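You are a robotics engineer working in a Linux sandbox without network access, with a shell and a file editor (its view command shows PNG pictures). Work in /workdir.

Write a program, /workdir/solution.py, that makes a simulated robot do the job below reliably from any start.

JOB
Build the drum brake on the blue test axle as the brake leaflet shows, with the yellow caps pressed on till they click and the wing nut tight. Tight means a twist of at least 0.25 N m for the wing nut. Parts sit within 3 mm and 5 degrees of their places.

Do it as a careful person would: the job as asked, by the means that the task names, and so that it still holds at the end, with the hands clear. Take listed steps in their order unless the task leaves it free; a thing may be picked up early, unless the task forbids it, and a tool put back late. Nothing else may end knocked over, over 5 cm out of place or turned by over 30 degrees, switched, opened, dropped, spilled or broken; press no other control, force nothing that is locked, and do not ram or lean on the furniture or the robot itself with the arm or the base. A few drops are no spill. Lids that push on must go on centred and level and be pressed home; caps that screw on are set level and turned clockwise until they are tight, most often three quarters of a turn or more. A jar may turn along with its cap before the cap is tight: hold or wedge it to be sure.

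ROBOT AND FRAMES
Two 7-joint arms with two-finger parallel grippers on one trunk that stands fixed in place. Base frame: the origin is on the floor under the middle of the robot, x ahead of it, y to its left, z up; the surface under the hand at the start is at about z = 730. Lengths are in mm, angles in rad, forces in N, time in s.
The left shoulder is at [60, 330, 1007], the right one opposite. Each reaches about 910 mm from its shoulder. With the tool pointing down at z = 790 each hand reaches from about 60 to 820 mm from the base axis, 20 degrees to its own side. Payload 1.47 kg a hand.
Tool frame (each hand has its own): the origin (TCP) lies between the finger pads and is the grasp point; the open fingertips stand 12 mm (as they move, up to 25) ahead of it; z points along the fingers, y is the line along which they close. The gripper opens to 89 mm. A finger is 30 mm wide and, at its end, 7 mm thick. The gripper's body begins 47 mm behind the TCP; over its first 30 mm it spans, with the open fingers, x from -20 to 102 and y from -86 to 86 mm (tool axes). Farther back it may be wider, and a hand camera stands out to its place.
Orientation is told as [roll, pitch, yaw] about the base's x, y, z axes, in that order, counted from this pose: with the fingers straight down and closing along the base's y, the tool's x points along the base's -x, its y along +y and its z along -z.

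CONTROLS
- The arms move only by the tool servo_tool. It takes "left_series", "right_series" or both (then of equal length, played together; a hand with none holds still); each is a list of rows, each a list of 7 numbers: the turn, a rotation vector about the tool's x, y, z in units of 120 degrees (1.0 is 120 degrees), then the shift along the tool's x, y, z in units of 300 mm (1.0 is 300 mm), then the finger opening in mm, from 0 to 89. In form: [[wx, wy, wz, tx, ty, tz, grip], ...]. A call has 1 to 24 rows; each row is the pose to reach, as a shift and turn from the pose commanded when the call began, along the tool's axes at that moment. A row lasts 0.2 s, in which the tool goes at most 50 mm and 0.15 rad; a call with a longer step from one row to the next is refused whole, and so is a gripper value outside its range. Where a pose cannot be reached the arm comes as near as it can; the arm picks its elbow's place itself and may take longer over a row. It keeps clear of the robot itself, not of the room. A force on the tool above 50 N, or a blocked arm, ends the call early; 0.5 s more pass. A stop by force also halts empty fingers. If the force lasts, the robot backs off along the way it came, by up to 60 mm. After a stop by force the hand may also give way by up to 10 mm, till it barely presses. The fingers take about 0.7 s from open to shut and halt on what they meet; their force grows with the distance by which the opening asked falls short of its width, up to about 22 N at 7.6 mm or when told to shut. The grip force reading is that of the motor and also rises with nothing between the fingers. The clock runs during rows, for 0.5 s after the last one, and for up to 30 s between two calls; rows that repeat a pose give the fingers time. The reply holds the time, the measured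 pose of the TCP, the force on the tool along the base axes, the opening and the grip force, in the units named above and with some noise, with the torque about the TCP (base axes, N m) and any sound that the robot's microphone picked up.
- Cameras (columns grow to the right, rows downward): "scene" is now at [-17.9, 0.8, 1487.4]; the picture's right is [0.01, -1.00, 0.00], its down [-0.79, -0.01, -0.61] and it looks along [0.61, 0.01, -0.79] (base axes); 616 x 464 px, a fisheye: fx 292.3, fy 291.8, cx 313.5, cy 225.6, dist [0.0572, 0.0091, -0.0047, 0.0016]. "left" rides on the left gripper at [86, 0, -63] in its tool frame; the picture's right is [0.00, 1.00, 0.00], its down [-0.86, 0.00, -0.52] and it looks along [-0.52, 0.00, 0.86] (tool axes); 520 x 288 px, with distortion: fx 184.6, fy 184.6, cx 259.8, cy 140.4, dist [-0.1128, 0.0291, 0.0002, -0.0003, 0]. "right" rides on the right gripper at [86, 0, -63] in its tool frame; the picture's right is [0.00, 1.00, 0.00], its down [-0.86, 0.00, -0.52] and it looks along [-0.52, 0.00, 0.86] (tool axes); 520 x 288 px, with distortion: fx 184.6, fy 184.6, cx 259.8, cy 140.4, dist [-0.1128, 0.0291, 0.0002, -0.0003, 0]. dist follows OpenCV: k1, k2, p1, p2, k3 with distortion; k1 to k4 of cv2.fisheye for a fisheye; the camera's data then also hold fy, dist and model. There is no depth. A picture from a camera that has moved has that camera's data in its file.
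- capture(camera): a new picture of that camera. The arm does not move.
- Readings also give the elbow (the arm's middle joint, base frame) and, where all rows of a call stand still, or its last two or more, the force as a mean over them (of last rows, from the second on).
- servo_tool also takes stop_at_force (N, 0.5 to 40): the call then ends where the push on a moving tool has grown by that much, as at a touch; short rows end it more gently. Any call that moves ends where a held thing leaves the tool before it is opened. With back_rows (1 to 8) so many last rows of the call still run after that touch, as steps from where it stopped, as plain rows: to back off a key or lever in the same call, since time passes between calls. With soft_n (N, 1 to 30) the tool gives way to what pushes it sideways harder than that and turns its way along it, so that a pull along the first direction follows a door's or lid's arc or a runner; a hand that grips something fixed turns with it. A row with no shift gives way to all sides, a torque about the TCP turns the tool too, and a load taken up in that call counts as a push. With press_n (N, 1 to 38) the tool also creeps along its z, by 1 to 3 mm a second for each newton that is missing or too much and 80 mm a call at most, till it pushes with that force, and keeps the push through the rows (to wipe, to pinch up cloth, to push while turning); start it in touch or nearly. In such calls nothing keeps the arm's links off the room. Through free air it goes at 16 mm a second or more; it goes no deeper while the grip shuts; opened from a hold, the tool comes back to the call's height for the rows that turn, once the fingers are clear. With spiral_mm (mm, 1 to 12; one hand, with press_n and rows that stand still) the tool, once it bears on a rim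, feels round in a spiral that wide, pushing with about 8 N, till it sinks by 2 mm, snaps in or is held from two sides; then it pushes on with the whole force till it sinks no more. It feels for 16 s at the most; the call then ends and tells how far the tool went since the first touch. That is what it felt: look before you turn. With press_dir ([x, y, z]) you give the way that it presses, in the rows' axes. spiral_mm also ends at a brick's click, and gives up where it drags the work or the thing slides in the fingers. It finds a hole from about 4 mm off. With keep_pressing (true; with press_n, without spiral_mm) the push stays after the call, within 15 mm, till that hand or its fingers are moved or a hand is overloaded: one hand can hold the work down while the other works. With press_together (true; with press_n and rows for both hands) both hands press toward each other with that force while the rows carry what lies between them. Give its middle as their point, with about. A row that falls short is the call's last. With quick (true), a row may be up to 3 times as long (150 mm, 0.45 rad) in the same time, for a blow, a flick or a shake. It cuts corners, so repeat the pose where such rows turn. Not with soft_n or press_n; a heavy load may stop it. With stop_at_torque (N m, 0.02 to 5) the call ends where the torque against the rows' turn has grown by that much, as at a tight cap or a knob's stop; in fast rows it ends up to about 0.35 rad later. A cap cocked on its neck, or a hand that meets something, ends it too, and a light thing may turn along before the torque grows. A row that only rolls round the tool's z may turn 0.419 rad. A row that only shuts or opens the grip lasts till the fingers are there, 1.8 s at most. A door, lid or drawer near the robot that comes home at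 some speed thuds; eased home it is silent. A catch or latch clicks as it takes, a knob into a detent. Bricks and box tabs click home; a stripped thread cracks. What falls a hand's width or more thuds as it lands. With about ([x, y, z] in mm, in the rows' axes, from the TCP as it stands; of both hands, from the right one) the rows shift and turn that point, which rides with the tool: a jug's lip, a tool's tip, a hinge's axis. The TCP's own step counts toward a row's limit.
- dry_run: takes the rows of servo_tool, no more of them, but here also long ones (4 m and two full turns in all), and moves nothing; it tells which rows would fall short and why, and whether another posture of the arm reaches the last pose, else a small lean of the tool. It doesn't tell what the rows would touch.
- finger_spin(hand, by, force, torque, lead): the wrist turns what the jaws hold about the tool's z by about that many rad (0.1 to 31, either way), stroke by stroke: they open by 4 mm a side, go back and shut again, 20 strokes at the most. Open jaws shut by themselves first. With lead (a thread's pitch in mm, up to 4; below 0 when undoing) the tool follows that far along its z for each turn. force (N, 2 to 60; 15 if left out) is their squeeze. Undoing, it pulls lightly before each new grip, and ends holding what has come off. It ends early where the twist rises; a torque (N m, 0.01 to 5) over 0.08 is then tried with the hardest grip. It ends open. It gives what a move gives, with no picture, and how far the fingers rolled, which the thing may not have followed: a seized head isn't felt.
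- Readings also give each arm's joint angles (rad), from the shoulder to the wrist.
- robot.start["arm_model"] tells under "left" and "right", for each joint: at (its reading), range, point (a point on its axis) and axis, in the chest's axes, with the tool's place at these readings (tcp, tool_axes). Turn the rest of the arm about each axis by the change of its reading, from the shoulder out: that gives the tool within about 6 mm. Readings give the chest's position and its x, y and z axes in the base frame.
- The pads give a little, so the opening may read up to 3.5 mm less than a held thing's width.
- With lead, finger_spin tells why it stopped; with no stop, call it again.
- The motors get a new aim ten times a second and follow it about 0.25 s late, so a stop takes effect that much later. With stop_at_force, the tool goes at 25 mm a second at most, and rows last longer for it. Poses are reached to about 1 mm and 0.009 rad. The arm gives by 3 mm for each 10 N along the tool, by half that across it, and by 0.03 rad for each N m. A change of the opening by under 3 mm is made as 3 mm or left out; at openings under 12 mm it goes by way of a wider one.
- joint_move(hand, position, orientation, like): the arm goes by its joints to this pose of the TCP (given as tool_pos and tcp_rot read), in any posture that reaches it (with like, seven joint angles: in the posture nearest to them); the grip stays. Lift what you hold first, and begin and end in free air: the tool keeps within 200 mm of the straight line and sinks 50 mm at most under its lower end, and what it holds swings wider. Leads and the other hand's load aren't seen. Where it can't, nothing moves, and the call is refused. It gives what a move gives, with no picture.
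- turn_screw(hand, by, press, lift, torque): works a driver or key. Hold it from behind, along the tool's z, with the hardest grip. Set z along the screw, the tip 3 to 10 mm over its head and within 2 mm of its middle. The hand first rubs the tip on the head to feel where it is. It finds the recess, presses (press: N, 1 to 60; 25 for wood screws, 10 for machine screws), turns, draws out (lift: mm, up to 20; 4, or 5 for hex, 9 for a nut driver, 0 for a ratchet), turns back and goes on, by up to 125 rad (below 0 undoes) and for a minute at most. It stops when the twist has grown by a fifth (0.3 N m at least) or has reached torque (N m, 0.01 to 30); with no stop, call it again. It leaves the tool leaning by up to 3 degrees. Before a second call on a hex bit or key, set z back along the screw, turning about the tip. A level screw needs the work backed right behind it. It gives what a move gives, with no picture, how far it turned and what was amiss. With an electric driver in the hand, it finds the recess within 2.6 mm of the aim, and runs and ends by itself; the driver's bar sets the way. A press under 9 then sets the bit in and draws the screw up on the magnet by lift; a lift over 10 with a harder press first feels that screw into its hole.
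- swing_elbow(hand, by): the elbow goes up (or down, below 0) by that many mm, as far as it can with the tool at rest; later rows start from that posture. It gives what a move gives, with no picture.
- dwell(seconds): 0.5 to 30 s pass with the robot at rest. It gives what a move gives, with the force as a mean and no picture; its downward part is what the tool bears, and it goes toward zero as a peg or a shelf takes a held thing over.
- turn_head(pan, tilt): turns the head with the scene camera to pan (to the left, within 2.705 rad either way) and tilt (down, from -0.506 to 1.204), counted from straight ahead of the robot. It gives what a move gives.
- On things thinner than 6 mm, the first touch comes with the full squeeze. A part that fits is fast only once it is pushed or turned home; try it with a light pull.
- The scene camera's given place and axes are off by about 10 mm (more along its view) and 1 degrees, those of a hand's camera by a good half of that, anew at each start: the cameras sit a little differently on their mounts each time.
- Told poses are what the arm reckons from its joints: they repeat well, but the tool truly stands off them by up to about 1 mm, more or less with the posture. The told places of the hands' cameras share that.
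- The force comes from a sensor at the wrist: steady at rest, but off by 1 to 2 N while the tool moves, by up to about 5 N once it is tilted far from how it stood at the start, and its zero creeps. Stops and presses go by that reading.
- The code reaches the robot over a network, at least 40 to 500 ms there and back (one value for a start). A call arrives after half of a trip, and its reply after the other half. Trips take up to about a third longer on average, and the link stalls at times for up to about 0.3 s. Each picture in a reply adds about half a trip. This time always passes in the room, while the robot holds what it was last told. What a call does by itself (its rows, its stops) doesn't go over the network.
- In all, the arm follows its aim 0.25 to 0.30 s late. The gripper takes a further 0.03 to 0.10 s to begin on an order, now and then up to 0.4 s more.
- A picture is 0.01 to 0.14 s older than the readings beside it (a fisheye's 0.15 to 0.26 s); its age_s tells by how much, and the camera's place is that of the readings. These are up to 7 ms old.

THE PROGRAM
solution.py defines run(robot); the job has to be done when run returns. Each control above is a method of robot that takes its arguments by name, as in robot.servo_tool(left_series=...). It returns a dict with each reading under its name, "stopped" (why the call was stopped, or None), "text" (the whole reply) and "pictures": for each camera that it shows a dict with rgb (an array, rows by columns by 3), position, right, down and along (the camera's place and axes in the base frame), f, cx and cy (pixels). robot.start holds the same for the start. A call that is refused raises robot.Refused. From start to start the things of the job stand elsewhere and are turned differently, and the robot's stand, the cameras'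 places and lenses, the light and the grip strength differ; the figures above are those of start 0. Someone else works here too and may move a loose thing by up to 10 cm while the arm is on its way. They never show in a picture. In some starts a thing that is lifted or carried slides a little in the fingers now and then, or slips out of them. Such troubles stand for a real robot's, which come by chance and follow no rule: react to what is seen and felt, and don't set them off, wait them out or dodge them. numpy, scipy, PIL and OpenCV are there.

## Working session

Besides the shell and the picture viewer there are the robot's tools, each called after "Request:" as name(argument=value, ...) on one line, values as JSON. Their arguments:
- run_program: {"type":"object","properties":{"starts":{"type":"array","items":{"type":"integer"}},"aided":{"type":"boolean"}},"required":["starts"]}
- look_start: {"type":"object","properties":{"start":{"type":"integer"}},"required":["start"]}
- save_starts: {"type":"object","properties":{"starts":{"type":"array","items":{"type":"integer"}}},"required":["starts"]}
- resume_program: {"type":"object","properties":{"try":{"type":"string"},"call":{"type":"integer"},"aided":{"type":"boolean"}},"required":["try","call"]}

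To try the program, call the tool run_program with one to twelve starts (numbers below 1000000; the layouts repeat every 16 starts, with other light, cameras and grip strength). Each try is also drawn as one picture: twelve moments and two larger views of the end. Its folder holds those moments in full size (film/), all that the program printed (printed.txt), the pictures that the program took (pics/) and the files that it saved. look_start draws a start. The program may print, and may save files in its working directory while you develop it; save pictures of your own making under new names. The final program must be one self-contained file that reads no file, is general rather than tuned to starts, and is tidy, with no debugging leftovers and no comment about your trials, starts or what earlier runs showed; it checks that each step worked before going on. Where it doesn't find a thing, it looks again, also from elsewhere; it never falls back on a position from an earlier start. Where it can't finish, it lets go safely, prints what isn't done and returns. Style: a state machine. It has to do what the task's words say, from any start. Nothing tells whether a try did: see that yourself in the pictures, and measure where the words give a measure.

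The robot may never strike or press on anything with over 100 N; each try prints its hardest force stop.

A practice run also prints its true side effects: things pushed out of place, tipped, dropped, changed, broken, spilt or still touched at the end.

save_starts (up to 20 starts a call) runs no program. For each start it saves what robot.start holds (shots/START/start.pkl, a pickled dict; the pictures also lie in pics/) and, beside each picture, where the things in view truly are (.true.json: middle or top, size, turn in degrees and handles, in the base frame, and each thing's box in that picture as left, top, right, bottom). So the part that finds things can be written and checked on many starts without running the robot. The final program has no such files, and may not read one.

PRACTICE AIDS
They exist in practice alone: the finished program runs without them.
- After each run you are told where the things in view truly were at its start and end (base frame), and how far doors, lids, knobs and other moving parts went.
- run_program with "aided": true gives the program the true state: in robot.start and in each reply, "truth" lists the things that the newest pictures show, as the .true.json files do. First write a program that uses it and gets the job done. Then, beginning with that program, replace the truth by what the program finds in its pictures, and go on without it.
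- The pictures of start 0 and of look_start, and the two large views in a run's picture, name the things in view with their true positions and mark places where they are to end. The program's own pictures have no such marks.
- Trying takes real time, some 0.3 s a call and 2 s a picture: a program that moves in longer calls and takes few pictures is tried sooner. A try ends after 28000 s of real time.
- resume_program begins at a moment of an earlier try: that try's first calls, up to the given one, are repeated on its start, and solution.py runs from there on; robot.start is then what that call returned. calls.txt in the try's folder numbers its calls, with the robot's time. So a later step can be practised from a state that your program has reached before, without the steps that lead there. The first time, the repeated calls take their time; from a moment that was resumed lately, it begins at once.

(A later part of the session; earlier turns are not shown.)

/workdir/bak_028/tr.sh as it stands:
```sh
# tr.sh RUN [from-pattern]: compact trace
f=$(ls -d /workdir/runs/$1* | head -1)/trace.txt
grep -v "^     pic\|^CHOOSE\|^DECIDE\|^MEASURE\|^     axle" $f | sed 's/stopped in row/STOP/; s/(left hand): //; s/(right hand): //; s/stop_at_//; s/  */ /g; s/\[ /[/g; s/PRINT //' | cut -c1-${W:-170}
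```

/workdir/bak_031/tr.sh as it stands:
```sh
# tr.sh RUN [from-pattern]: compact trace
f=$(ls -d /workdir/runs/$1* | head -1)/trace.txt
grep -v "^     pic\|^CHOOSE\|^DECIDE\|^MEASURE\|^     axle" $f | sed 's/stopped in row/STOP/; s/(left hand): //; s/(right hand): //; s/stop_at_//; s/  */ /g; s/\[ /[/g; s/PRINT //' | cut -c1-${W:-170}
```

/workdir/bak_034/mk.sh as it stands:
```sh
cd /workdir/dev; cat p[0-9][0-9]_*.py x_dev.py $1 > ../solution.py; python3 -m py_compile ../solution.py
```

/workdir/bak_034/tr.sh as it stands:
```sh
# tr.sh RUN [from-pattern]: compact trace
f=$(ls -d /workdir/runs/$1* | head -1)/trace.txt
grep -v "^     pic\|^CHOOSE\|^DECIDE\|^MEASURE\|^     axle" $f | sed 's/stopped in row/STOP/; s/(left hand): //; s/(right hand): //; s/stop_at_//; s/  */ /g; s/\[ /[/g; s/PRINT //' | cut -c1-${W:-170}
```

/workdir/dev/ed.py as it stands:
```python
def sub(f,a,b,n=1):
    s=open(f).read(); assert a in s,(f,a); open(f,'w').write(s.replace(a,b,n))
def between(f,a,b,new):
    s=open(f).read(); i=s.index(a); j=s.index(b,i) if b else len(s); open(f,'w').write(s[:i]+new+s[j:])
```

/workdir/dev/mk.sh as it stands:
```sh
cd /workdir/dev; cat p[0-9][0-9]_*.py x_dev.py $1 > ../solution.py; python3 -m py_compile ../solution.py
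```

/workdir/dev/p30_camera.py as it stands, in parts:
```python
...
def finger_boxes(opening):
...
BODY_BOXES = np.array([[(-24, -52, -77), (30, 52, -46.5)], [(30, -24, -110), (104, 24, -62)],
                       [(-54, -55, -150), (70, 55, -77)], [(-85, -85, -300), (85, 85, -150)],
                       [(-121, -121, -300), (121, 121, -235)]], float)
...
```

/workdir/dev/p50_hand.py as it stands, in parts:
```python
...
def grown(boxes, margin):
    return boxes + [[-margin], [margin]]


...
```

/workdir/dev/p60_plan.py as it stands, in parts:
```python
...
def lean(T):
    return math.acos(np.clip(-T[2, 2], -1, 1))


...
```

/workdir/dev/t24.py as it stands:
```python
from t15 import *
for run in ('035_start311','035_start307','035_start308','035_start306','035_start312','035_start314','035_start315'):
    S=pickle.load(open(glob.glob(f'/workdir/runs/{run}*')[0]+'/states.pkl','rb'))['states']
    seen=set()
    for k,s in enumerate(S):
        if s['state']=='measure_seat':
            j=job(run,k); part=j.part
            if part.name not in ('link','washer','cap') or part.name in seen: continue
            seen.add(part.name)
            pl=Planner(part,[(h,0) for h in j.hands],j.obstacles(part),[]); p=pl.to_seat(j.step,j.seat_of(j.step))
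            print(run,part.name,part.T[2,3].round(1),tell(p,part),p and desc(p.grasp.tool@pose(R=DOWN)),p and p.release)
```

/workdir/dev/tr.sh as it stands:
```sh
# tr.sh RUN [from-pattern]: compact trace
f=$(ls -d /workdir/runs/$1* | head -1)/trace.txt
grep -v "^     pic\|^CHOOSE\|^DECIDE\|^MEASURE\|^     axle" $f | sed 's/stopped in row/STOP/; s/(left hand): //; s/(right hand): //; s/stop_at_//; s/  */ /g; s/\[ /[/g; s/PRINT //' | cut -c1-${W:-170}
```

```bash
cd /workdir/dev && cat > e41.py <<'E'
from ed import *
between('p60_plan.py',"    gaps = np.linspace(width, opening, 3)\n","\n\ndef lean(T):","""    fingers = [finger_boxes(gap) + [[-spare, -spare, 0], [spare, spare, 0.2]]
               for gap in np.linspace(width, opening, 3) for spare in [min(margin, (gap - width) / 2 + 0.8)]]
    return np.vstack(fingers + [grown(BODY_BOXES, margin)])
""")
E
python3 e41.py; timeout 500 python3 t24.py | grep -v washer | head -8; grep -h -A14 "^TURN_IN_PLACE" /workdir/runs/035_*/trace.txt | grep -v "pic " | cut -c1-170; sh mk.sh
```

```text
035_start311 link 748.0 right cost 0.68 w 43.0 open 57.0 fall 2.2 lean 0 -> seat [ 0.    0.   21.41] rpy [ 0.  0. 90.] 53
035_start311 cap 740.0 right cost 0.01 w 14.6 open 28.6 fall 0.0 lean 0 -> seat [ 0.    0.   27.57] rpy [   0.    0. -150.] 24.6
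035_start307 link 748.0 right cost 0.68 w 43.0 open 57.0 fall 2.3 lean 0 -> seat [ 0.    0.   21.41] rpy [ 0.  0. 90.] 53
035_start307 cap 730.0 right cost 0.00 w 14.6 open 28.6 fall 0.0 lean 0 -> seat [ 0.    0.   27.57] rpy [ 0.  0. -0.] 24.6
035_start308 link 748.0 right cost 0.81 w 43.0 open 57.0 fall 2.2 lean 0 -> seat [ 0.    0.   21.41] rpy [ 0.  0. 90.] 53
035_start308 cap 730.0 right cost 0.08 w 14.6 open 28.6 fall 0.0 lean 0 -> seat [ 0.    0.   27.57] rpy [   0.    0. -165.] 24.6
035_start306 link 748.0 right cost 0.69 w 43.0 open 57.0 fall 2.3 lean 0 -> seat [ 0.    0.   21.41] rpy [ 0.  0. 90.] 53
035_start306 cap 730.0 right cost 0.00 w 14.6 open 28.6 fall 0.0 lean 0 -> seat [ 0.    0.   27.57] rpy [ 0.  0. -0.] 24.6
TURN_IN_PLACE #1001 t1479 cpu125 drum 
     #1002 {} 3 [ -0.4  -0.  105. ] F [ 0.4  0.3 -0.7] M [-50. -50.  10.] w 30.0   
     #1003 {} 3 [ -0.3   0.1 105.2] F [-0.3  0.2 -0.1] M [-40. -60.   0.] w 39.6   
     #1004 {} 1 [ -0.6  -0.4 109.3] F [-0.3  0.3  0. ] M [-50. -60.  10.] w 39.6   
     #1005 {} 2 [ -0.3  -0.1 146.5] F [-0.3  0.   0. ] M [-10. -70.  10.] w 39.6   
INSPECT #1005 t1486 cpu125 drum 
     near drum score 19142 match 0.79 moved 0.8 [409.1  99.4 769.8][  0.    0.  -17.5]
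CHECK #1014 t1498 cpu126 drum 
   PRINT check drum [-0.11 -0.13 -0.42 -0.    0.    1.26]
   PRINT drum fitted
CHOOSE #1014 t1498 cpu126  
INSPECT #1014 t1498 cpu126 washer 
--
TURN_IN_PLACE #923 t1307 cpu192 drum 
     #924 {} 3 [  1.1   1.6 103.8] F [0.5 0.2 0.4] M [ 30.  10. -10.] w 27.6   
     #925 {} 3 [  1.1   1.7 103.8] F [0.4 0.  0.1] M [20. 40.  0.] w 39.6   
     #926 {} 1 [  1.    1.6 108.3] F [ 0.4 -0.4  0.3] M [70. 40.  0.] w 39.6   
     #927 {} 2 [  0.7   1.2 146.4] F [ 0.2  0.  -0.3] M [ 20.  20. -10.] w 39.6   
INSPECT #927 t1312 cpu192 drum 
     near drum score 19133 match 0.83 moved 5.2 [560.3 -49.7 770.4][ -0.    0.  -13.9]
DECIDE #936 t1325 cpu193 drum 
     plan right cost 0.01 w 29.8 open 43.8 39.8 fall 0.0 tool [ 0.   0.  64.8][   0.    0. -144.] goal None
MEASURE_SEAT #936 t1325 cpu194 drum 
--
TURN_IN_PLACE #964 t1355 cpu195 drum 
     #965 {} 3 [  0.5   0.1 104.3] F [-2.7 -0.1 -1.6] M [ 40. -40.  10.] w 29.7   
     #966 {} 3 [  0.7   0.6 104.8] F [-0.2 -0.1 -0.1] M [ 10. -30.  10.] w 39.1   
     #967 {} 1 [  0.8   0.7 108.9] F [-0.5 -0.6 -0.3] M [ 90. -70.   0.] w 39.1   
     #968 {} 2 [  1.1  -0.3 147.2] F [-0.1 -0.2 -0.1] M [ 20. -30.   0.] w 39.1   
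INSPECT #968 t1361 cpu195 drum 
     near drum score 20239 match 0.83 moved 0.7 [560.4 -49.5 770.7][ -0.   -0.  -17.6]
CHECK #977 t1377 cpu196 drum 
   PRINT check drum [-0.12  0.23  0.71 -0.    0.    1.26]
   PRINT drum fitted
CHOOSE #977 t1377 cpu196  
INSPECT #977 t1377 cpu196 washer 
```

Request:
run_program(starts=[329,326,332,333,335,324,328,322])

```text
start 329: the program ran to its end; ended at 2157 s after 1268 calls; force stops 0; side effects: none; picture: runs/036_start329/film.png
truly, at the start (base frame, mm): backing plate middle [517.0, 316.0, 749.0], turned -93.0 degrees; brake cam middle [770.0, -172.0, 752.0], turned -143.0 degrees; leading shoe middle [481.0, -108.0, 741.0], turned 69.0 degrees; trailing shoe middle [484.0, 192.0, 741.0], turned -94.0 degrees; return spring middle [589.0, -168.0, 745.0], turned -101.0 degrees; return spring middle [579.0, 83.0, 743.0], turned -97.0 degrees; link plate middle [648.0, -97.0, 749.0], turned -89.0 degrees; axle sleeve middle [716.0, 114.0, 744.0], turned -23.0 degrees; brake drum middle [697.0, 369.0, 756.0], turned -97.0 degrees; axle washer middle [646.0, -34.0, 749.0], turned -89.0 degrees; pin cap middle [697.0, 39.0, 736.0], turned -116.0 degrees; wing nut middle [465.0, -20.0, 742.0], turned 47.0 degrees; brake parts board middle [648.0, -122.0, 747.0], turned -89.0 degrees
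truly, at the end (base frame, mm): backing plate middle [610.0, 90.0, 779.0], turned -90.0 degrees; brake cam middle [568.0, 101.0, 767.0], turned -91.0 degrees; leading shoe middle [611.0, 72.0, 776.0], turned -91.0 degrees; trailing shoe middle [611.0, 130.0, 776.0], turned -91.0 degrees; return spring middle [632.0, 100.0, 780.0], turned -91.0 degrees; return spring middle [589.0, 101.0, 780.0], turned -90.0 degrees; link plate middle [651.0, 100.0, 788.0], turned 90.0 degrees; brake drum middle [610.0, 100.0, 796.0], turned -162.0 degrees; axle washer middle [610.0, 100.0, 823.0], turned -87.0 degrees; pin cap middle [652.0, 113.0, 796.0], turned 62.0 degrees; pin cap middle [652.0, 87.0, 796.0], turned -118.0 degrees; wing nut middle [610.0, 100.0, 837.0], turned -136.0 degrees; red tape gun middle [593.0, 542.0, 759.0], turned 5.0 degrees
truly, parts that move: brown carton right bottom flap turns from 90 (shut) to 0 (open) degrees: -0 at the start, -0 to -0 on the way, -0 at the end; brown carton back bottom flap turns from 90 (shut) to 0 (open) degrees: 0 at the start, 0 to 0 on the way, 0 at the end; brown carton right wall turns from 90 (shut) to 0 (open) degrees: 2 at the start, 2 to 2 on the way, 2 at the end; brown carton back wall turns from 90 (shut) to 0 (open) degrees: 178 at the start, 178 to 178 on the way, 178 at the end; brown carton right top flap turns from 90 (shut) to 0 (open) degrees: -0 at the start, -0 to -0 on the way, -0 at the end; brown carton back top flap turns from 90 (shut) to 0 (open) degrees: 0 at the start, 0 to 0 on the way, 0 at the end
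wing nut tightened to 0.46 N m
left 0 rss 680 cpu 152 real 1575 14:25

start 326: the program ran to its end; ended at 1500 s after 1189 calls; force stops 0; side effects: none; picture: runs/036_start326/film.png
truly, at the start (base frame, mm): backing plate middle [324.0, 310.0, 749.0], turned 101.0 degrees; brake cam middle [487.0, 168.0, 760.0], turned 99.0 degrees; leading shoe middle [332.0, -160.0, 741.0], turned 82.0 degrees; trailing shoe middle [326.0, -63.0, 741.0], turned 60.0 degrees; return spring middle [391.0, 107.0, 740.0], turned 174.0 degrees; return spring middle [315.0, 58.0, 735.0], turned -107.0 degrees; link plate middle [522.0, -51.0, 749.0], turned -91.0 degrees; axle sleeve middle [505.0, 266.0, 744.0], turned 35.0 degrees; brake drum middle [524.0, 368.0, 756.0], turned -179.0 degrees; axle washer middle [524.0, 12.0, 749.0], turned -91.0 degrees; pin cap middle [578.0, -95.0, 746.0], turned -82.0 degrees; pin cap middle [455.0, -214.0, 736.0], turned 4.0 degrees; wing nut middle [473.0, 103.0, 750.0], turned -99.0 degrees; brake parts board middle [522.0, -76.0, 747.0], turned -91.0 degrees
truly, at the end (base frame, mm): backing plate middle [453.0, 143.0, 779.0], turned -135.0 degrees; brake cam middle [419.0, 149.0, 787.0], turned -90.0 degrees; leading shoe middle [332.0, -160.0, 741.0], turned 82.0 degrees; trailing shoe middle [326.0, -63.0, 741.0], turned 60.0 degrees; return spring middle [320.0, 163.0, 735.0], turned 173.0 degrees; return spring middle [315.0, 58.0, 735.0], turned -107.0 degrees; link plate middle [522.0, -51.0, 749.0], turned -91.0 degrees; axle sleeve middle [505.0, 266.0, 744.0], turned 35.0 degrees; brake drum middle [524.0, 368.0, 756.0], turned -179.0 degrees; axle washer middle [524.0, 12.0, 749.0],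 turned -91.0 degrees; wing nut middle [576.0, 100.0, 742.0], turned -98.0 degrees; red tape gun middle [443.0, 592.0, 759.0], turned 5.0 degrees
truly, parts that move: brown carton back bottom flap turns from 90 (shut) to 0 (open) degrees: 0 at the start, 0 to 0 on the way, 0 at the end; brown carton back wall turns from 90 (shut) to 0 (open) degrees: 178 at the start, 178 to 178 on the way, 178 at the end; brown carton right bottom flap turns from 90 (shut) to 0 (open) degrees: -0 at the start, -0 to -0 on the way, -0 at the end; brown carton right wall turns from 90 (shut) to 0 (open) degrees: 2 at the start, 2 to 2 on the way, 2 at the end; brown carton right top flap turns from 90 (shut) to 0 (open) degrees: -0 at the start, -0 to -0 on the way, -0 at the end; light switch rocker turns from -7 (shut) to 7 (open) degrees: 7 at the start, 7 to 7 on the way, 7 at the end
insert: the part sticks
insert: the part sticks
insert: the part sticks
insert: the part sticks
insert: the part sticks
insert: the part sticks
insert: the part sticks
insert: the part sticks
insert: the part sticks
insert: the part sticks
insert: the part sticks
insert: the part sticks
insert: the part sticks
not done: cam, leading shoe, trailing shoe, spring, spring, link, cap, cap, sleeve, drum, washer, nut
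left 12 rss 784 cpu 283 real 1403 14:22

start 332: the program ran to its end; ended at 2045 s after 1261 calls; force stops 0; side effects: none; picture: runs/036_start332/film.png
truly, at the start (base frame, mm): backing plate middle [433.0, 225.0, 749.0], turned -107.0 degrees; brake cam middle [721.0, 27.0, 752.0], turned 93.0 degrees; leading shoe middle [452.0, -343.0, 741.0], turned -131.0 degrees; trailing shoe middle [471.0, -204.0, 741.0], turned 29.0 degrees; return spring middle [429.0, -67.0, 735.0], turned -130.0 degrees; return spring middle [549.0, -196.0, 745.0], turned 102.0 degrees; link plate middle [630.0, -196.0, 749.0], turned -85.0 degrees; axle sleeve middle [397.0, 17.0, 744.0], turned -64.0 degrees; brake drum middle [609.0, 170.0, 756.0], turned 86.0 degrees; axle washer middle [624.0, -134.0, 749.0], turned -85.0 degrees; pin cap middle [563.0, -374.0, 736.0], turned 45.0 degrees; pin cap middle [666.0, -24.0, 736.0], turned 115.0 degrees; wing nut middle [573.0, -47.0, 750.0], turned -57.0 degrees; brake parts board middle [632.0, -221.0, 747.0], turned -85.0 degrees
truly, at the end (base frame, mm): backing plate middle [560.0, -10.0, 779.0], turned -90.0 degrees; leading shoe middle [452.0, -343.0, 741.0], turned -131.0 degrees; trailing shoe middle [471.0, -204.0, 741.0], turned 29.0 degrees; return spring middle [429.0, -67.0, 735.0], turned -130.0 degrees; return spring middle [549.0, -196.0, 745.0], turned 102.0 degrees; link plate middle [630.0, -196.0, 749.0], turned -85.0 degrees; axle sleeve middle [389.0, 2.0, 744.0], turned -57.0 degrees; brake drum middle [609.0, 170.0, 756.0], turned 86.0 degrees; axle washer middle [624.0, -134.0, 749.0], turned -85.0 degrees; pin cap middle [563.0, -374.0, 736.0], turned 45.0 degrees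; wing nut middle [445.0, 85.0, 742.0], turned -22.0 degrees; red tape gun middle [543.0, 442.0, 759.0], turned 5.0 degrees; brown carton back bottom flap middle [431.0, 670.0, 741.0], turned to 0.0 degrees (shut 90.0, open 0.0); brown carton back wall middle [520.0, 670.0, 741.0], turned to 178.0 degrees (shut 90.0, open 0.0)
truly, parts that move: brown carton right bottom flap turns from 90 (shut) to 0 (open) degrees: -0 at the start, -0 to -0 on the way, -0 at the end; brown carton back bottom flap turns from 90 (shut) to 0 (open) degrees: 0 at the start, 0 to 0 on the way, 0 at the end; brown carton right wall turns from 90 (shut) to 0 (open) degrees: 2 at the start, 2 to 2 on the way, 2 at the end; brown carton back wall turns from 90 (shut) to 0 (open) degrees: 178 at the start, 178 to 178 on the way, 178 at the end; brown carton right top flap turns from 90 (shut) to 0 (open) degrees: -0 at the start, -0 to -0 on the way, -0 at the end; brown carton back top flap turns from 90 (shut) to 0 (open) degrees: 0 at the start, 0 to 0 on the way, 0 at the end
pick: the fingers stopped at 0.0 mm
pick: the fingers stopped at 0.0 mm
pick: the fingers stopped at 0.0 mm
pick: the fingers stopped at 0.0 mm
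pick: the fingers stopped at 0.0 mm
pick: the fingers stopped at 0.0 mm
pick: the fingers stopped at 0.0 mm
pick: the fingers stopped at 0.0 mm
pick: the fingers stopped at 0.0 mm
pick: the fingers stopped at 0.0 mm
pick: the fingers stopped at 0.0 mm
pick: the fingers stopped at 0.0 mm
not done: cam, leading shoe, trailing shoe, spring, spring, link, cap, cap, sleeve, drum, washer, nut
left 12 rss 707 cpu 190 real 1505 14:23

start 333: the program ran to its end; ended at 3592 s after 1930 calls; force stops 0; side effects: none; picture: runs/036_start333/film.png
truly, at the start (base frame, mm): backing plate middle [364.0, 216.0, 749.0], turned 51.0 degrees; brake cam middle [482.0, -289.0, 762.0], turned -92.0 degrees; leading shoe middle [346.0, -290.0, 741.0], turned 80.0 degrees; trailing shoe middle [315.0, -18.0, 741.0], turned -26.0 degrees; return spring middle [583.0, -311.0, 745.0], turned 49.0 degrees; return spring middle [609.0, -226.0, 740.0], turned 119.0 degrees; link plate middle [510.0, -210.0, 749.0], turned -90.0 degrees; axle sleeve middle [422.0, -359.0, 744.0], turned 63.0 degrees; brake drum middle [562.0, 150.0, 756.0], turned 95.0 degrees; axle washer middle [510.0, -147.0, 749.0], turned -90.0 degrees; pin cap middle [472.0, -242.0, 746.0], turned 2.0 degrees; pin cap middle [464.0, -50.0, 744.0], turned 112.0 degrees; wing nut middle [335.0, -159.0, 742.0], turned -100.0 degrees; brake parts board middle [510.0, -235.0, 747.0], turned -90.0 degrees; brake leaflet middle [752.0, -31.0, 863.0], turned -91.0 degrees; red tape gun middle [443.0, 442.0, 759.0], turned 5.0 degrees
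truly, at the end (base frame, mm): backing plate middle [460.0, -11.0, 779.0], turned -90.0 degrees; brake cam middle [418.0, 0.0, 767.0], turned -90.0 degrees; leading shoe middle [460.0, -29.0, 776.0], turned -91.0 degrees; trailing shoe middle [461.0, 29.0, 776.0], turned -90.0 degrees; return spring middle [481.0, 0.0, 780.0], turned 89.0 degrees; return spring middle [437.0, 0.0, 780.0], turned 89.0 degrees; link plate middle [501.0, 0.0, 788.0], turned -90.0 degrees; axle sleeve middle [460.0, 0.0, 790.0], turned 108.0 degrees; brake drum middle [460.0, 0.0, 796.0], turned 54.0 degrees; axle washer middle [460.0, 0.0, 823.0], turned -74.0 degrees; pin cap middle [502.0, 13.0, 796.0], turned 32.0 degrees; pin cap middle [502.0, -13.0, 796.0], turned 112.0 degrees; wing nut middle [460.0, 0.0, 837.0], turned 108.0 degrees; red tape gun middle [443.0, 442.0, 759.0], turned 5.0 degrees; brown carton back bottom flap middle [331.0, 670.0, 741.0], turned to 0.0 degrees (shut 90.0, open 0.0); brown carton back wall middle [420.0, 670.0, 741.0], turned to 178.0 degrees (shut 90.0, open 0.0)
truly, parts that move: brown carton right bottom flap turns from 90 (shut) to 0 (open) degrees: -0 at the start, -0 to -0 on the way, -0 at the end; brown carton back bottom flap turns from 90 (shut) to 0 (open) degrees: 0 at the start, 0 to 0 on the way, 0 at the end; brown carton back wall turns from 90 (shut) to 0 (open) degrees: 178 at the start, 178 to 178 on the way, 178 at the end; brown carton right wall turns from 90 (shut) to 0 (open) degrees: 2 at the start, 2 to 2 on the way, 2 at the end; brown carton right top flap turns from 90 (shut) to 0 (open) degrees: -0 at the start, -0 to -0 on the way, -0 at the end; brown carton back top flap turns from 90 (shut) to 0 (open) degrees: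 0 at the start, 0 to 0 on the way, 0 at the end
the trailing shoe slipped out
insert: the part does not go on
the trailing shoe slipped out
the trailing shoe slipped out
pick: the fingers met something
pick: the fingers stopped at 3.8 mm
wing nut tightened to 0.63 N m
left 0 rss 504 cpu 358 real 2721 14:44

start 335: the program ran to its end; ended at 1569 s after 1171 calls; force stops 0; side effects: none; picture: runs/036_start335/film.png
truly, at the start (base frame, mm): backing plate middle [386.0, 223.0, 749.0], turned -170.0 degrees; brake cam middle [442.0, -56.0, 752.0], turned -51.0 degrees; leading shoe middle [353.0, -286.0, 741.0], turned 16.0 degrees; trailing shoe middle [373.0, 28.0, 741.0], turned -113.0 degrees; return spring middle [575.0, -97.0, 741.0], turned -178.0 degrees; return spring middle [398.0, -404.0, 735.0], turned -178.0 degrees; link plate middle [560.0, -260.0, 749.0], turned -90.0 degrees; axle sleeve middle [529.0, -18.0, 752.0], turned 135.0 degrees; brake drum middle [591.0, 208.0, 756.0], turned -8.0 degrees; axle washer middle [560.0, -197.0, 749.0], turned -90.0 degrees; pin cap middle [654.0, -94.0, 736.0], turned -31.0 degrees; pin cap middle [389.0, -89.0, 736.0], turned 116.0 degrees; wing nut middle [408.0, -161.0, 742.0], turned 3.0 degrees; brake parts board middle [560.0, -285.0, 747.0], turned -90.0 degrees
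truly, at the end (base frame, mm): backing plate middle [510.0, -61.0, 779.0], turned -90.0 degrees; brake cam middle [468.0, -50.0, 767.0], turned -90.0 degrees; leading shoe middle [511.0, -79.0, 776.0], turned -90.0 degrees; trailing shoe middle [511.0, -20.0, 776.0], turned -90.0 degrees; return spring middle [488.0, -49.0, 780.0], turned -90.0 degrees; return spring middle [531.0, -49.0, 780.0], turned -90.0 degrees; axle sleeve middle [511.0, -50.0, 790.0], turned 122.0 degrees; brake drum middle [510.0, -50.0, 796.0], turned -18.0 degrees; axle washer middle [510.0, -50.0, 823.0], turned -75.0 degrees; wing nut middle [510.0, -50.0, 837.0], turned 95.0 degrees; brown carton right bottom flap middle [385.0, 585.0, 734.0], turned to -0.0 degrees (shut 90.0, open 0.0); red tape gun middle [493.0, 392.0, 759.0], turned 5.0 degrees; brown carton back bottom flap middle [381.0, 620.0, 741.0], turned to 0.0 degrees (shut 90.0, open 0.0); brown carton right wall middle [470.0, 585.0, 734.0], turned to 2.0 degrees (shut 90.0, open 0.0); brown carton back wall middle [470.0, 620.0, 741.0], turned to 178.0 degrees (shut 90.0, open 0.0); brake parts board middle [560.0, -285.0, 747.0], turned -90.0 degrees
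truly, parts that move: brown carton right bottom flap turns from 90 (shut) to 0 (open) degrees: -0 at the start, -0 to -0 on the way, -0 at the end; brown carton back bottom flap turns from 90 (shut) to 0 (open) degrees: 0 at the start, 0 to 0 on the way, 0 at the end; brown carton right wall turns from 90 (shut) to 0 (open) degrees: 2 at the start, 2 to 2 on the way, 2 at the end; brown carton back wall turns from 90 (shut) to 0 (open) degrees: 178 at the start, 178 to 178 on the way, 178 at the end; brown carton right top flap turns from 90 (shut) to 0 (open) degrees: -0 at the start, -0 to -0 on the way, -0 at the end; brown carton back top flap turns from 90 (shut) to 0 (open) degrees: 0 at the start, 0 to 0 on the way, 0 at the end
the leading shoe slipped out
wing nut tightened to 0.56 N m
left 0 rss 639 cpu 148 real 1269 14:19

start 324: the program ran to its end; ended at 3365 s after 2149 calls; force stops 0; side effects: none; picture: runs/036_start324/film.png
truly, at the start (base frame, mm): backing plate middle [447.0, 206.0, 749.0], turned 129.0 degrees; brake cam middle [725.0, -264.0, 762.0], turned 96.0 degrees; leading shoe middle [440.0, -258.0, 741.0], turned 1.0 degrees; trailing shoe middle [475.0, -110.0, 741.0], turned -117.0 degrees; return spring middle [732.0, 74.0, 735.0], turned -2.0 degrees; return spring middle [641.0, -286.0, 745.0], turned -26.0 degrees; link plate middle [660.0, -210.0, 749.0], turned -90.0 degrees; axle sleeve middle [780.0, -295.0, 744.0], turned 173.0 degrees; brake drum middle [682.0, 245.0, 756.0], turned -118.0 degrees; axle washer middle [660.0, -147.0, 749.0], turned -90.0 degrees; pin cap middle [535.0, -370.0, 736.0], turned -33.0 degrees; pin cap middle [519.0, -250.0, 736.0], turned 124.0 degrees;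 wing nut middle [866.0, -242.0, 742.0], turned -71.0 degrees
truly, at the end (base frame, mm): backing plate middle [829.0, 541.0, 749.0], turned -32.0 degrees; leading shoe middle [486.0, -147.0, 741.0], turned -89.0 degrees; trailing shoe middle [549.0, 156.0, 741.0], turned -93.0 degrees; return spring middle [478.0, 57.0, 735.0], turned -83.0 degrees; return spring middle [835.0, 573.0, 740.0], turned -33.0 degrees; link plate middle [660.0, -210.0, 749.0], turned -90.0 degrees; axle sleeve middle [780.0, -295.0, 744.0], turned 173.0 degrees; brake drum middle [682.0, 245.0, 756.0], turned -118.0 degrees; axle washer middle [660.0, -147.0, 749.0], turned -90.0 degrees; pin cap middle [535.0, -370.0, 736.0], turned -33.0 degrees; pin cap middle [519.0, -250.0, 736.0], turned 124.0 degrees; wing nut middle [866.0, -242.0, 742.0], turned -71.0 degrees; brown carton right bottom flap middle [485.0, 635.0, 734.0], turned to -0.0 degrees (shut 90.0, open 0.0); brown carton back bottom flap middle [481.0, 670.0, 741.0], turned to 0.0 degrees (shut 90.0, open 0.0); red tape gun middle [593.0, 442.0, 759.0], turned 5.0 degrees; brown carton right wall middle [570.0, 635.0, 734.0], turned to 2.0 degrees (shut 90.0, open 0.0)
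truly, parts that move: brown carton right bottom flap turns from 90 (shut) to 0 (open) degrees: -0 at the start, -0 to -0 on the way, -0 at the end; brown carton back bottom flap turns from 90 (shut) to 0 (open) degrees: 0 at the start, 0 to 0 on the way, 0 at the end; brown carton right wall turns from 90 (shut) to 0 (open) degrees: 2 at the start, 2 to 2 on the way, 2 at the end; brown carton back wall turns from 90 (shut) to 0 (open) degrees: 178 at the start, 178 to 178 on the way, 178 at the end; brown carton right top flap turns from 90 (shut) to 0 (open) degrees: -0 at the start, -0 to -0 on the way, -0 at the end; light switch rocker turns from -7 (shut) to 7 (open) degrees: 7 at the start, 7 to 7 on the way, 7 at the end; brown carton back top flap turns from 90 (shut) to 0 (open) degrees: 0 at the start, 0 to 0 on the way, 0 at the end; brown carton front top flap turns from 90 (shut) to 0 (open) degrees: 0 at the start, 0 to 0 on the way, 0 at the end
pick: the fingers stopped at 66.7 mm
taking back: spring
taking back: trailing shoe
taking back: leading shoe
taking back: cam
taking back: plate
the plate slipped out
pick: the fingers met something
pick: the fingers met something
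pick: the fingers met something
pick: the fingers met something
pick: the fingers met something
not done: plate, cam, leading shoe, trailing shoe, spring, spring, link, cap, cap, sleeve, drum, washer, nut
left 13 rss 514 cpu 345 real 2686 14:43

start 328: the program ran to its end; ended at 1622 s after 1105 calls; force stops 0; side effects: none; picture: runs/036_start328/film.png
truly, at the start (base frame, mm): backing plate middle [460.0, 139.0, 749.0], turned -145.0 degrees; brake cam middle [549.0, -266.0, 750.0], turned -7.0 degrees; leading shoe middle [440.0, -378.0, 741.0], turned 142.0 degrees; trailing shoe middle [441.0, -197.0, 741.0], turned 135.0 degrees; return spring middle [670.0, -57.0, 735.0], turned -90.0 degrees; return spring middle [682.0, -273.0, 745.0], turned -139.0 degrees; link plate middle [624.0, -266.0, 749.0], turned -87.0 degrees; axle sleeve middle [690.0, -373.0, 754.0], turned 76.0 degrees; brake drum middle [647.0, 145.0, 756.0], turned 97.0 degrees; axle washer middle [620.0, -203.0, 749.0], turned -87.0 degrees; pin cap middle [447.0, -103.0, 736.0], turned 45.0 degrees; pin cap middle [537.0, -69.0, 744.0], turned 114.0 degrees; wing nut middle [446.0, -42.0, 742.0], turned 7.0 degrees
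truly, at the end (base frame, mm): backing plate middle [560.0, -61.0, 779.0], turned -90.0 degrees; brake cam middle [518.0, -49.0, 767.0], turned -91.0 degrees; leading shoe middle [561.0, -78.0, 776.0], turned -91.0 degrees; trailing shoe middle [561.0, -20.0, 776.0], turned -91.0 degrees; return spring middle [539.0, -49.0, 780.0], turned -90.0 degrees; return spring middle [581.0, -49.0, 780.0], turned -90.0 degrees; link plate middle [601.0, -50.0, 788.0], turned -90.0 degrees; axle sleeve middle [560.0, -49.0, 790.0], turned 107.0 degrees; brake drum middle [560.0, -49.0, 796.0], turned 54.0 degrees; axle washer middle [560.0, -49.0, 823.0], turned -71.0 degrees; pin cap middle [602.0, -37.0, 796.0], turned 46.0 degrees; pin cap middle [602.0, -63.0, 796.0], turned 99.0 degrees; wing nut middle [560.0, -50.0, 837.0], turned -146.0 degrees; brown carton back bottom flap middle [431.0, 620.0, 741.0], turned to 0.0 degrees (shut 90.0, open 0.0); red tape gun middle [543.0, 392.0, 759.0], turned 5.0 degrees; brown carton back wall middle [520.0, 620.0, 741.0], turned to 178.0 degrees (shut 90.0, open 0.0)
truly, parts that move: brown carton right bottom flap turns from 90 (shut) to 0 (open) degrees: -0 at the start, -0 to -0 on the way, -0 at the end; brown carton back bottom flap turns from 90 (shut) to 0 (open) degrees: 0 at the start, 0 to 0 on the way, 0 at the end; brown carton right wall turns from 90 (shut) to 0 (open) degrees: 2 at the start, 2 to 2 on the way, 2 at the end; brown carton right top flap turns from 90 (shut) to 0 (open) degrees: -0 at the start, -0 to -0 on the way, -0 at the end; brown carton back wall turns from 90 (shut) to 0 (open) degrees: 178 at the start, 178 to 178 on the way, 178 at the end; brown carton back top flap turns from 90 (shut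) to 0 (open) degrees: 0 at the start, 0 to 0 on the way, 0 at the end
wing nut tightened to 0.48 N m
left 0 rss 504 cpu 167 real 1331 14:20

start 322: the program ran to its end; ended at 3159 s after 2092 calls; force stops 0; side effects: none; picture: runs/036_start322/film.png
truly, at the start (base frame, mm): backing plate middle [279.0, 188.0, 749.0], turned 80.0 degrees; brake cam middle [192.0, -69.0, 752.0], turned -92.0 degrees; leading shoe middle [271.0, -321.0, 741.0], turned 145.0 degrees; trailing shoe middle [266.0, 9.0, 741.0], turned -169.0 degrees; return spring middle [260.0, -167.0, 735.0], turned 159.0 degrees; return spring middle [274.0, -89.0, 735.0], turned -156.0 degrees; link plate middle [478.0, -214.0, 749.0], turned -88.0 degrees; axle sleeve middle [406.0, -234.0, 754.0], turned 132.0 degrees; brake drum middle [495.0, 194.0, 756.0], turned -23.0 degrees; axle washer middle [476.0, -151.0, 749.0], turned -88.0 degrees; pin cap middle [416.0, -380.0, 736.0], turned -132.0 degrees; pin cap middle [434.0, -29.0, 744.0], turned -93.0 degrees; wing nut middle [360.0, -320.0, 742.0], turned -123.0 degrees; brake leaflet middle [719.0, -73.0, 863.0], turned -87.0 degrees; brake parts board middle [478.0, -239.0, 747.0], turned -88.0 degrees
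truly, at the end (base frame, mm): backing plate middle [410.0, -11.0, 779.0], turned -90.0 degrees; brake cam middle [368.0, 0.0, 767.0], turned -90.0 degrees; leading shoe middle [411.0, -29.0, 776.0], turned -91.0 degrees; trailing shoe middle [411.0, 29.0, 776.0], turned -90.0 degrees; return spring middle [431.0, 0.0, 780.0], turned 90.0 degrees; return spring middle [389.0, 1.0, 780.0], turned -90.0 degrees; link plate middle [451.0, 0.0, 788.0], turned -90.0 degrees; axle sleeve middle [411.0, 0.0, 790.0], turned 164.0 degrees; brake drum middle [410.0, 0.0, 796.0], turned -20.0 degrees; axle washer middle [410.0, 0.0, 823.0], turned -75.0 degrees; pin cap middle [452.0, 13.0, 796.0], turned -79.0 degrees; pin cap middle [452.0, -13.0, 796.0], turned -96.0 degrees; wing nut middle [410.0, 0.0, 837.0], turned 114.0 degrees; red tape gun middle [393.0, 442.0, 759.0], turned 5.0 degrees; brown carton back bottom flap middle [281.0, 670.0, 741.0], turned to 0.0 degrees (shut 90.0, open 0.0); brown carton back wall middle [370.0, 670.0, 741.0], turned to 178.0 degrees (shut 90.0, open 0.0)
truly, parts that move: brown carton back bottom flap turns from 90 (shut) to 0 (open) degrees: 0 at the start, 0 to 0 on the way, 0 at the end; brown carton back wall turns from 90 (shut) to 0 (open) degrees: 178 at the start, 178 to 178 on the way, 178 at the end; brown carton right wall turns from 90 (shut) to 0 (open) degrees: 2 at the start, 2 to 2 on the way, 2 at the end; brown carton right bottom flap turns from 90 (shut) to 0 (open) degrees: -0 at the start, -0 to -0 on the way, -0 at the end; brown carton right top flap turns from 90 (shut) to 0 (open) degrees: -0 at the start, -0 to -0 on the way, -0 at the end; brown carton back top flap turns from 90 (shut) to 0 (open)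 degrees: 0 at the start, 0 to 0 on the way, 0 at the end
the trailing shoe slipped out
set_down: out of reach
pick: the fingers met something
pick: out of reach
pick: out of reach
pick: out of reach
the trailing shoe slipped out
insert: the part does not go on
pick: out of reach
pick: out of reach
pick: out of reach
pick: out of reach
pick: out of reach
pick: out of reach
wing nut tightened to 0.59 N m
left 0 rss 649 cpu 384 real 2445 14:39
```

```bash
cd /workdir/dev && W=190 sh tr.sh 036_start326 | grep -v "^ cloud\|swing_elbow\|joint_move" | head -150 | cut -c1-190
```

```text
FIND_BASE #0 t0 cpu0 
SURVEY #7 t9 cpu0 
INSPECT #105 t106 cpu229 cam 
 near cam score 1399 match 0.62 moved 1.8 [486.9 167. 736.8][0. -0. 97.8]
 plan left cost 1.03 w 7.6 open 21.6 17.6 fall 0.0 tool [0. 0. 57.9][0. 0. 90.] goal [575.8 193.9 730. ][0. 0. 97.8]
PICK #116 t153 cpu233 cam [0.55 -0.01 -0.31]
 held w 8.0 grasp err [-0.11 0. 0.1 0. 0. 0. ]
EXTRACT #134 t178 cpu233 cam 
SET_DOWN #135 t180 cpu233 cam 
 #137 {} 11 [-44.9 116.5 70. ] F [-0.2 0.1 -0.3] M [-20. -20. 0.] w 8.0 
 check held cam [0.58 100.86] 0 [0.76 0.45 0.25 0.49 0.61] [-0.04 0.08 -0.03 -0. -0.05 0. ]
 #139 {} 2 [-44.8 116.5 70.2] F [0.1 0.1 -0.5] M [-20. 20. 0.] w 8.0 
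 #140 {'force': 5} 4 [-44.7 116.8 62.5] F [0. -0.2 0.2] M [30. 10. 0.] w 8.0 
 #141 {'force': 3.5} 8 [-44.9 117. 57.6] F [0.1 -0.1 0.8] M [0. -10. 0.] w 8.0 STOP 7 the force 
 #142 {} 1 [-44.9 116.5 58.6] F [0. -0.3 0.2] M [50. 10. 0.] w 8.0 
 #143 {} 3 [-44.9 116.6 58.7] F [0.2 -0.2 0.6] M [20. 30. 0.] w 17.2 
 #144 {} 1 [-44.8 116.5 62. ] F [0. -0.2 0.7] M [30. 10. -10.] w 17.2 
 #145 {} 2 [-44.7 116.6 84.8] F [0.1 -0.5 0.6] M [70. 20. -10.] w 17.2 
AUDIT #145 t191 cpu233 cam 
INSPECT #145 t191 cpu233 nut 
 near nut score 2026 match 0.63 moved 1.1 [473.2 102.4 737.1][0. 0. 82.6]
 plan left cost 0.89 w 22.8 open 36.8 32.8 fall 0.0 tool [0. 0. 28.][0. 0. 0.] goal [575.8 97.9 730. ][0. 0. 82.6]
PICK #154 t204 cpu238 nut [0.23 0.19 0.24]
 held w 22.8 grasp err [0.32 0.04 -0.68 0. 0. 0. ]
EXTRACT #172 t226 cpu238 nut 
SET_DOWN #173 t228 cpu238 nut 
 #175 {} 9 [50.3 116.6 39.3] F [-0.4 0.2 -0.6] M [-20. -60. 10.] w 22.8 
 check held nut [0.5 386.7] 0 [0.64 0.35 0.35 0.52 0.48] [0.03 0.46 -0.18 0. 0.03 -0. ]
 #177 {} 2 [50.4 116.4 39.4] F [-0.3 0.3 -0.5] M [-40. -40. 0.] w 22.8 
 #178 {'force': 5} 4 [50.3 116.6 31.9] F [0. -0.2 0.3] M [20. 0. 10.] w 22.8 
 #179 {'force': 3.5} 8 [50.4 116.3 27.7] F [0.3 0. 0.7] M [0. 40. 10.] w 22.8 STOP 8 the force 
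 #180 {} 1 [50.3 116.1 28.4] F [0.3 -0.1 -0.1] M [10. 40. 10.] w 22.8 
 #181 {} 3 [50.3 116.1 28.5] F [0.3 0. 0.5] M [0. 50. 0.] w 32.8 
 #182 {} 2 [50.3 116.6 32.2] F [0.6 -0.1 0.3] M [10. 80. 0.] w 32.8 
 #183 {} 2 [49.8 116.1 65.2] F [0.3 0.1 0.1] M [0. 50. 10.] w 32.8 
INSPECT #183 t239 cpu238 spring 
 near spring score 2440 match 0.67 moved 1.8 [390.6 105.8 739.5][5.8 12.5 173.7]
 plan right cost 3.11 w 9.4 open 23.4 19.4 fall 0.3 tool [6.6 0. 23.1][0. 11.2 180. ] goal [319.8 161.9 734.6][0. 0. 173.1]
PICK #192 t252 cpu243 spring [0.21 0.03 0.41]
 held w 9.9 grasp err [-0.16 -0.04 0.51 0. -0. -0.01]
EXTRACT #212 t284 cpu244 spring 
SET_DOWN #213 t285 cpu244 spring 
 #215 {} 8 [-14.5 -146.5 48.3] F [-0.3 -0.4 -0.2] M [20. -60. 0.] w 9.9 
 check held spring [0.49 342.73] 0 [0.58 0.42 0.38 0.41 0.34] [0.02 0.26 -0.36 -0. -0.02 0.01]
 #217 {} 2 [-14.4 -146.3 47.2] F [-0.2 -0.2 -0.6] M [0. -20. 0.] w 9.9 
 #218 {'force': 5} 5 [-14.4 -146.3 33.2] F [0.2 -0.3 0.5] M [30. 10. 0.] w 9.9 
 #219 {'force': 3.5} 8 [-14.9 -146.5 27.9] F [-0.1 -0.7 3. ] M [20. 0. -20.] w 9.9 
 #220 {} 3 [-14.7 -146.4 27.9] F [0.7 -0.1 3.7] M [30. -10. -10.] w 18.8 
 #221 {} 2 [-14.3 -145.5 31.1] F [0.8 -0.1 0.1] M [0. 100. 10.] w 18.8 
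 #222 {} 2 [-13.9 -145.9 54.6] F [0.9 -0.3 0.1] M [50. 120. 0.] w 18.8 
INSPECT #222 t296 cpu244 plate 
 near plate score 36386 match 0.57 moved 1.0 [325.4 298.7 729.9][-0. -0. 146.5]
 plan left cost 0.54 w 27.6 open 41.6 37.6 fall 1.6 tool [0. 0. 31.9][0. 0. -22.5] goal None
PICK #243 t320 cpu245 plate [0.06 0.06 0.34]
 held w 26.0 grasp err [-0.44 -0.06 -0.67 -0. 0. 0. ]
EXTRACT #260 t339 cpu245 plate 
INSERT #260 t339 cpu245 plate 
 #262 {} 21 [-1. 0. 150.5] F [-0.1 -0.1 -2.8] M [20. -20. 0.] w 26.0 
 check held plate [0.38 2066.07] 0 [0.62 0.4 0.29 0.32 0.42 0.62 0.61 0.61 0.59] [-1.15 0.18 0.16 -0. -0. -0.01]
 #264 {} 2 [-0.9 -0.1 150.8] F [0. 0.2 -2.9] M [-30. 10. 10.] w 26.0 
 #265 {'force': 3.5} 8 [-0.7 0.3 141.1] F [0.1 -0.1 0.1] M [30. 10. 0.] w 26.0 
 #266 {} 2 [-0.7 0.3 141.2] F [0. -0.2 -0.2] M [40. -10. -10.] w 26.0 
 #267 {'force': 3.5} 9 [-1.1 0.1 134.5] F [0.1 0.3 0.3] M [-50. 20. 0.] w 26.0 
 #268 {'force': 7} 15 [-1. 0.2 79.3] F [0.3 3.2 0.5] M [10. 10. 10.] w 26.0 
 #269 {'force': 7} 8 [-1. 0.2 73. ] F [0.3 2.7 0.7] M [10. -10. 10.] w 26.0 
 #270 {'force': 7} 4 [-1. 0.1 65.1] F [0.4 1.1 0.7] M [-40. 40. 10.] w 26.0 
 #271 {'force': 5} 4 [-1.1 0.1 62.5] F [0.4 0.5 0.3] M [-60. 50. 10.] w 26.0 
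 #272 {} 3 [-0.7 0.7 62.5] F [0. 0.1 3.3] M [-50. 0. 0.] w 37.7 
 #273 {} 1 [-1. 0.5 66.6] F [-0.1 0.3 3. ] M [-60. 0. 0.] w 37.7 
 #274 {} 5 [-0.2 -0.2 146.8] F [0. -0.2 2.4] M [20. 0. 10.] w 37.7 
INSPECT #274 t364 cpu247 plate 
 near plate score 28881 match 0.58 moved 1.4 [459.9 148.9 760.3][-0. 0. -90.7]
CHECK #283 t375 cpu247 plate 
 check plate [0.07 -0. 0.69 -0. 0. -0.01]
 plate fitted
INSPECT #283 t375 cpu247 cam 
 near cam score 1306 match 0.57 moved 0.6 [576.3 193.9 730.1][0. 0. 98.3]
 plan left cost 0.01 w 7.6 open 21.6 17.6 fall 0.0 tool [0. 0. 54.9][0. 0. 90.] goal None
PICK #302 t396 cpu250 cam [0.79 0.02 -0.35]
 held w 8.0 grasp err [0.01 0. 0.39 0. 0. 0. ]
EXTRACT #320 t413 cpu250 cam 
INSERT #320 t413 cpu250 cam 
 #322 {} 20 [0.4 -41.8 104.4] F [0.1 0.2 -0.6] M [-40. 40. 10.] w 8.0 
 check held cam [0.41 51.68] 0 [0.7 0.69 0.25 0.62 0.55] [-0.01 0.02 0.74 -0. 0. -0. ]
 #324 {} 2 [0.5 -41.7 104.5] F [0.2 0.2 -0.5] M [-40. 40. 0.] w 8.0 
 #325 {'force': 6} 2 [0.3 -41.7 103.2] F [-0.3 -0.2 0.1] M [30. -40. 0.] w 8.0 
 #326 {'force': 3.5} 8 [0.3 -41.4 94.1] F [-0.1 -0.1 0.3] M [20. -20. 0.] w 8.0 
 #327 {} 2 [0.4 -41.3 94.3] F [0.1 -0.3 0.3] M [40. 10. 0.] w 8.0 
 #328 {} 2 [0.4 -42.5 94.2] F [-0.4 -0.1 0. ] M [20. -60. 0.] w 8.0 
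 #329 {} 2 [0.4 -42.5 94.2] F [-0.5 0.1 0.5] M [-10. -80. 10.] w 8.0 
 #330 {} 2 [0.4 -41.4 94. ] F [-0.2 0. 0.1] M [10. -30. 0.] w 8.0 
 #331 {'force': 3.5} 9 [0.4 -41. 90.2] F [0. 0.2 2.2] M [-20. -40. 0.] w 8.0 STOP 9 the force 
 #332 {'press_n': 8, 'spiral_mm': 4} 3 [1.9 -40.8 88.3] F [0.3 0.4 7.7] M [30. -60. 0.] w 8.0 
 #333 {'force': 7} 5 [0.9 -41.4 89.1] F [-0.1 -0.3 2.4] M [-60. -10. -10.] w 8.0 STOP 3 the force 
 #334 {} 1 [-0.5 -42.7 90.3] F [-0.3 0.2 0.5] M [-10. 0. 0.] w 8.0 
 #335 {'force': 7} 6 [0.7 -42.2 88.9] F [0.3 0.1 2.4] M [-20. 20. 0.] w 8.0 STOP 3 the force 
 #336 {} 1 [0.4 -43. 90.1] F [-0.4 0.1 1.1] M [10. 30. 10.] w 8.0 
 #337 {'force': 7} 6 [0.7 -42.1 88.7] F [-0.1 0. 2.1] M [-20. 10. 0.] w 8.0 STOP 3 the force 
 #338 {} 1 [0.6 -42.2 90.1] F [0.2 0. 1. ] M [-20. 10. 0.] w 8.0 
 #339 {'force': 7} 6 [0.8 -42. 88.8] F [0. 0.2 2.3] M [-20. 0. 0.] w 8.0 STOP 3 the force 
 #340 {} 1 [0.1 -43. 90.1] F [-0.4 0.4 0.8] M [-10. -20. 0.] w 8.0 
 insert: the part sticks
RECOVER #340 t454 cpu250 cam [0.75 0.03 -0.28]
 check held cam [0.58 91.37] 0 [0.85 0.44 0.19 0.52 0.46] [-0.03 0.2 -0.39 -0.01 -0.05 -0. ]
 #347 {'force': 3.5} 8 [-81.7 -115.9 55.1] F [-0.3 -0.1 0.8] M [20. -50. -10.] w 8.0 STOP 7 the force 
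AUDIT #354 t473 cpu250 cam 
INSPECT #354 t473 cpu250 cam 
 near cam score 1446 match 0.65 moved 2.2 [342.9 229.8 729.7][0. 0. 99.4]
 plan right cost 0.25 w 7.6 open 21.6 17.6 fall 0.0 tool [0. 0. 54.9][0. 0. 90.] goal None
PICK #376 t504 cpu253 cam [0.83 0.59 0.09]
 held w 8.0 grasp err [0.01 0. -0.43 0. 0. 0. ]
EXTRACT #394 t520 cpu253 cam 
INSERT #394 t520 cpu253 cam 
 #396 {} 9 [-0.7 -41.6 103.4] F [0. 0.6 -0.8] M [-80. -10. 0.] w 8.0 
 check held cam [0.28 66.81] 0 [0.51 0.46 0.14 0.44 0.54] [-0.01 0.06 -0.2 -0. -0.07 -0. ]
 #398 {} 2 [-0.8 -41.7 103.3] F [0.2 0.4 -0.7] M [-60. 20. 0.] w 8.0 
 #399 {'force': 6} 2 [-0.8 -41.9 102. ] F [-0.3 0.1 0. ] M [-10. -30. -10.] w 8.0 
 #400 {'force': 3.5} 8 [-0.8 -41.7 92.2] F [-0.1 0.1 0.2] M [10. -20. 10.] w 8.0 
 #401 {} 2 [-0.8 -41.7 92.4] F [-0.1 0.1 0.3] M [0. -20. 10.] w 8.0 
 #402 {} 2 [-1. -41.8 93.3] F [0.1 0.1 0.5] M [-10. 10. 0.] w 8.0 
 #403 {} 2 [0.2 -42. 93.8] F [-0.1 0.3 0.8] M [-40. -20. 0.] w 8.0 
 #404 {} 2 [0.2 -42.1 93.5] F [0.1 0.3 0.5] M [-50. 20. 0.] w 8.0 
 #405 {'force': 3.5} 9 [-0.1 -41.9 89. ] F [0.1 -0.4 1.7] M [50. 10. 10.] w 8.0 STOP 9 the force 
 #406 {'press_n': 8, 'spiral_mm': 4} 3 [0.8 -40.7 88.2] F [-0.8 1. 6.6] M [140. -230. 10.] w 8.0 
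 #407 {'force': 7} 6 [1.8 -40.5 88.9] F [-0.8 -0.4 2. ] M [70. -20. -20.] w 8.0 STOP 3 the force 
 #408 {} 1 [3.8 -41.9 89.7] F [-0.1 -0.3 0.4] M [70. -60. -10.] w 8.0 
 #409 {'force': 7} 6 [2.7 -41.2 88.7] F [0. 0.1 2.3] M [60. -70. 0.] w 8.0 STOP 3 the force 
 #410 {} 1 [4.1 -41.3 89.7] F [-0.8 0.4 1.1] M [-50. -40. 10.] w 8.0 
 #411 {'force': 7} 6 [2.7 -40.9 88.8] F [-0.6 -0.4 2.6] M [20. -50. 0.] w 8.0 STOP 3 the force 
 #412 {} 1 [4.3 -42.3 89.6] F [-0.7 -0.4 0.3] M [40. -100. -10.] w 8.0 
 #413 {'force': 7} 6 [2.9 -40.4 89.1] F [-0.3 0.3 2.4] M [50. -120. 10.] w 8.0 STOP 3 the force 
 #414 {} 1 [3.7 -42.2 89.8] F [0. -0.7 0.8] M [30. -30. 0.] w 8.0 
 insert: the part sticks
RECOVER #414 t559 cpu253 cam [0.84 0.58 0.1 ]
 check held cam [0.44 101.69] 0 [0.68 0.7 0.24 0.52 0.56] [-0.05 0.14 -1.02 -0.01 -0.01 0. ]
 #422 {'force': 3.5} 8 [-80.2 -115.5 54.9] F [0.1 0. 0.8] M [20. 0. 10.] w 8.0 STOP 8 the force 
AUDIT #428 t578 cpu253 cam 
INSPECT #428 t578 cpu253 cam 
 near cam score 1466 match 0.66 moved 1.3 [344. 228.4 730. ][0. 0. 97.7]
 plan right cost 0.40 w 7.6 open 21.6 17.6 fall 0.0 tool [0. 0. 54.9][0. 0. -90.] goal None
PICK #450 t609 cpu256 cam [1.22 0.58 -0.37]
 held w 8.0 grasp err [0.22 0. 0.12 0. 0. 0. ]
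EXTRACT #467 t624 cpu256 cam 
INSERT #467 t624 cpu256 cam 
 #469 {} 9 [-0.2 -40.8 105.2] F [-0.2 0.1 -1. ] M [0. -30. 0.] w 8.0 
 check held cam [0.41 103.63] 0 [0.66 0.4 0.26 0.36 0.4 ] [-0.02 -0.19 0.58 0.01 -0.03 -0. ]
 #471 {} 2 [-0.4 -41. 105.1] F [-0.1 0. -1. ] M [20. -20. 0.] w 8.0 
 #472 {'force': 6} 2 [-0.2 -41. 103.6] F [-0.1 0. 0.1] M [-30. -20. -10.] w 8.0 
 #473 {'force': 3.5} 8 [-0.3 -40.9 93.7] F [-0.4 0.5 -0.1] M [-100. -60. 0.] w 8.0 
 #474 {} 2 [-0.5 -40.9 94. ] F [-0.3 0.2 -0.3] M [-50. -40. 0.] w 8.0 
```

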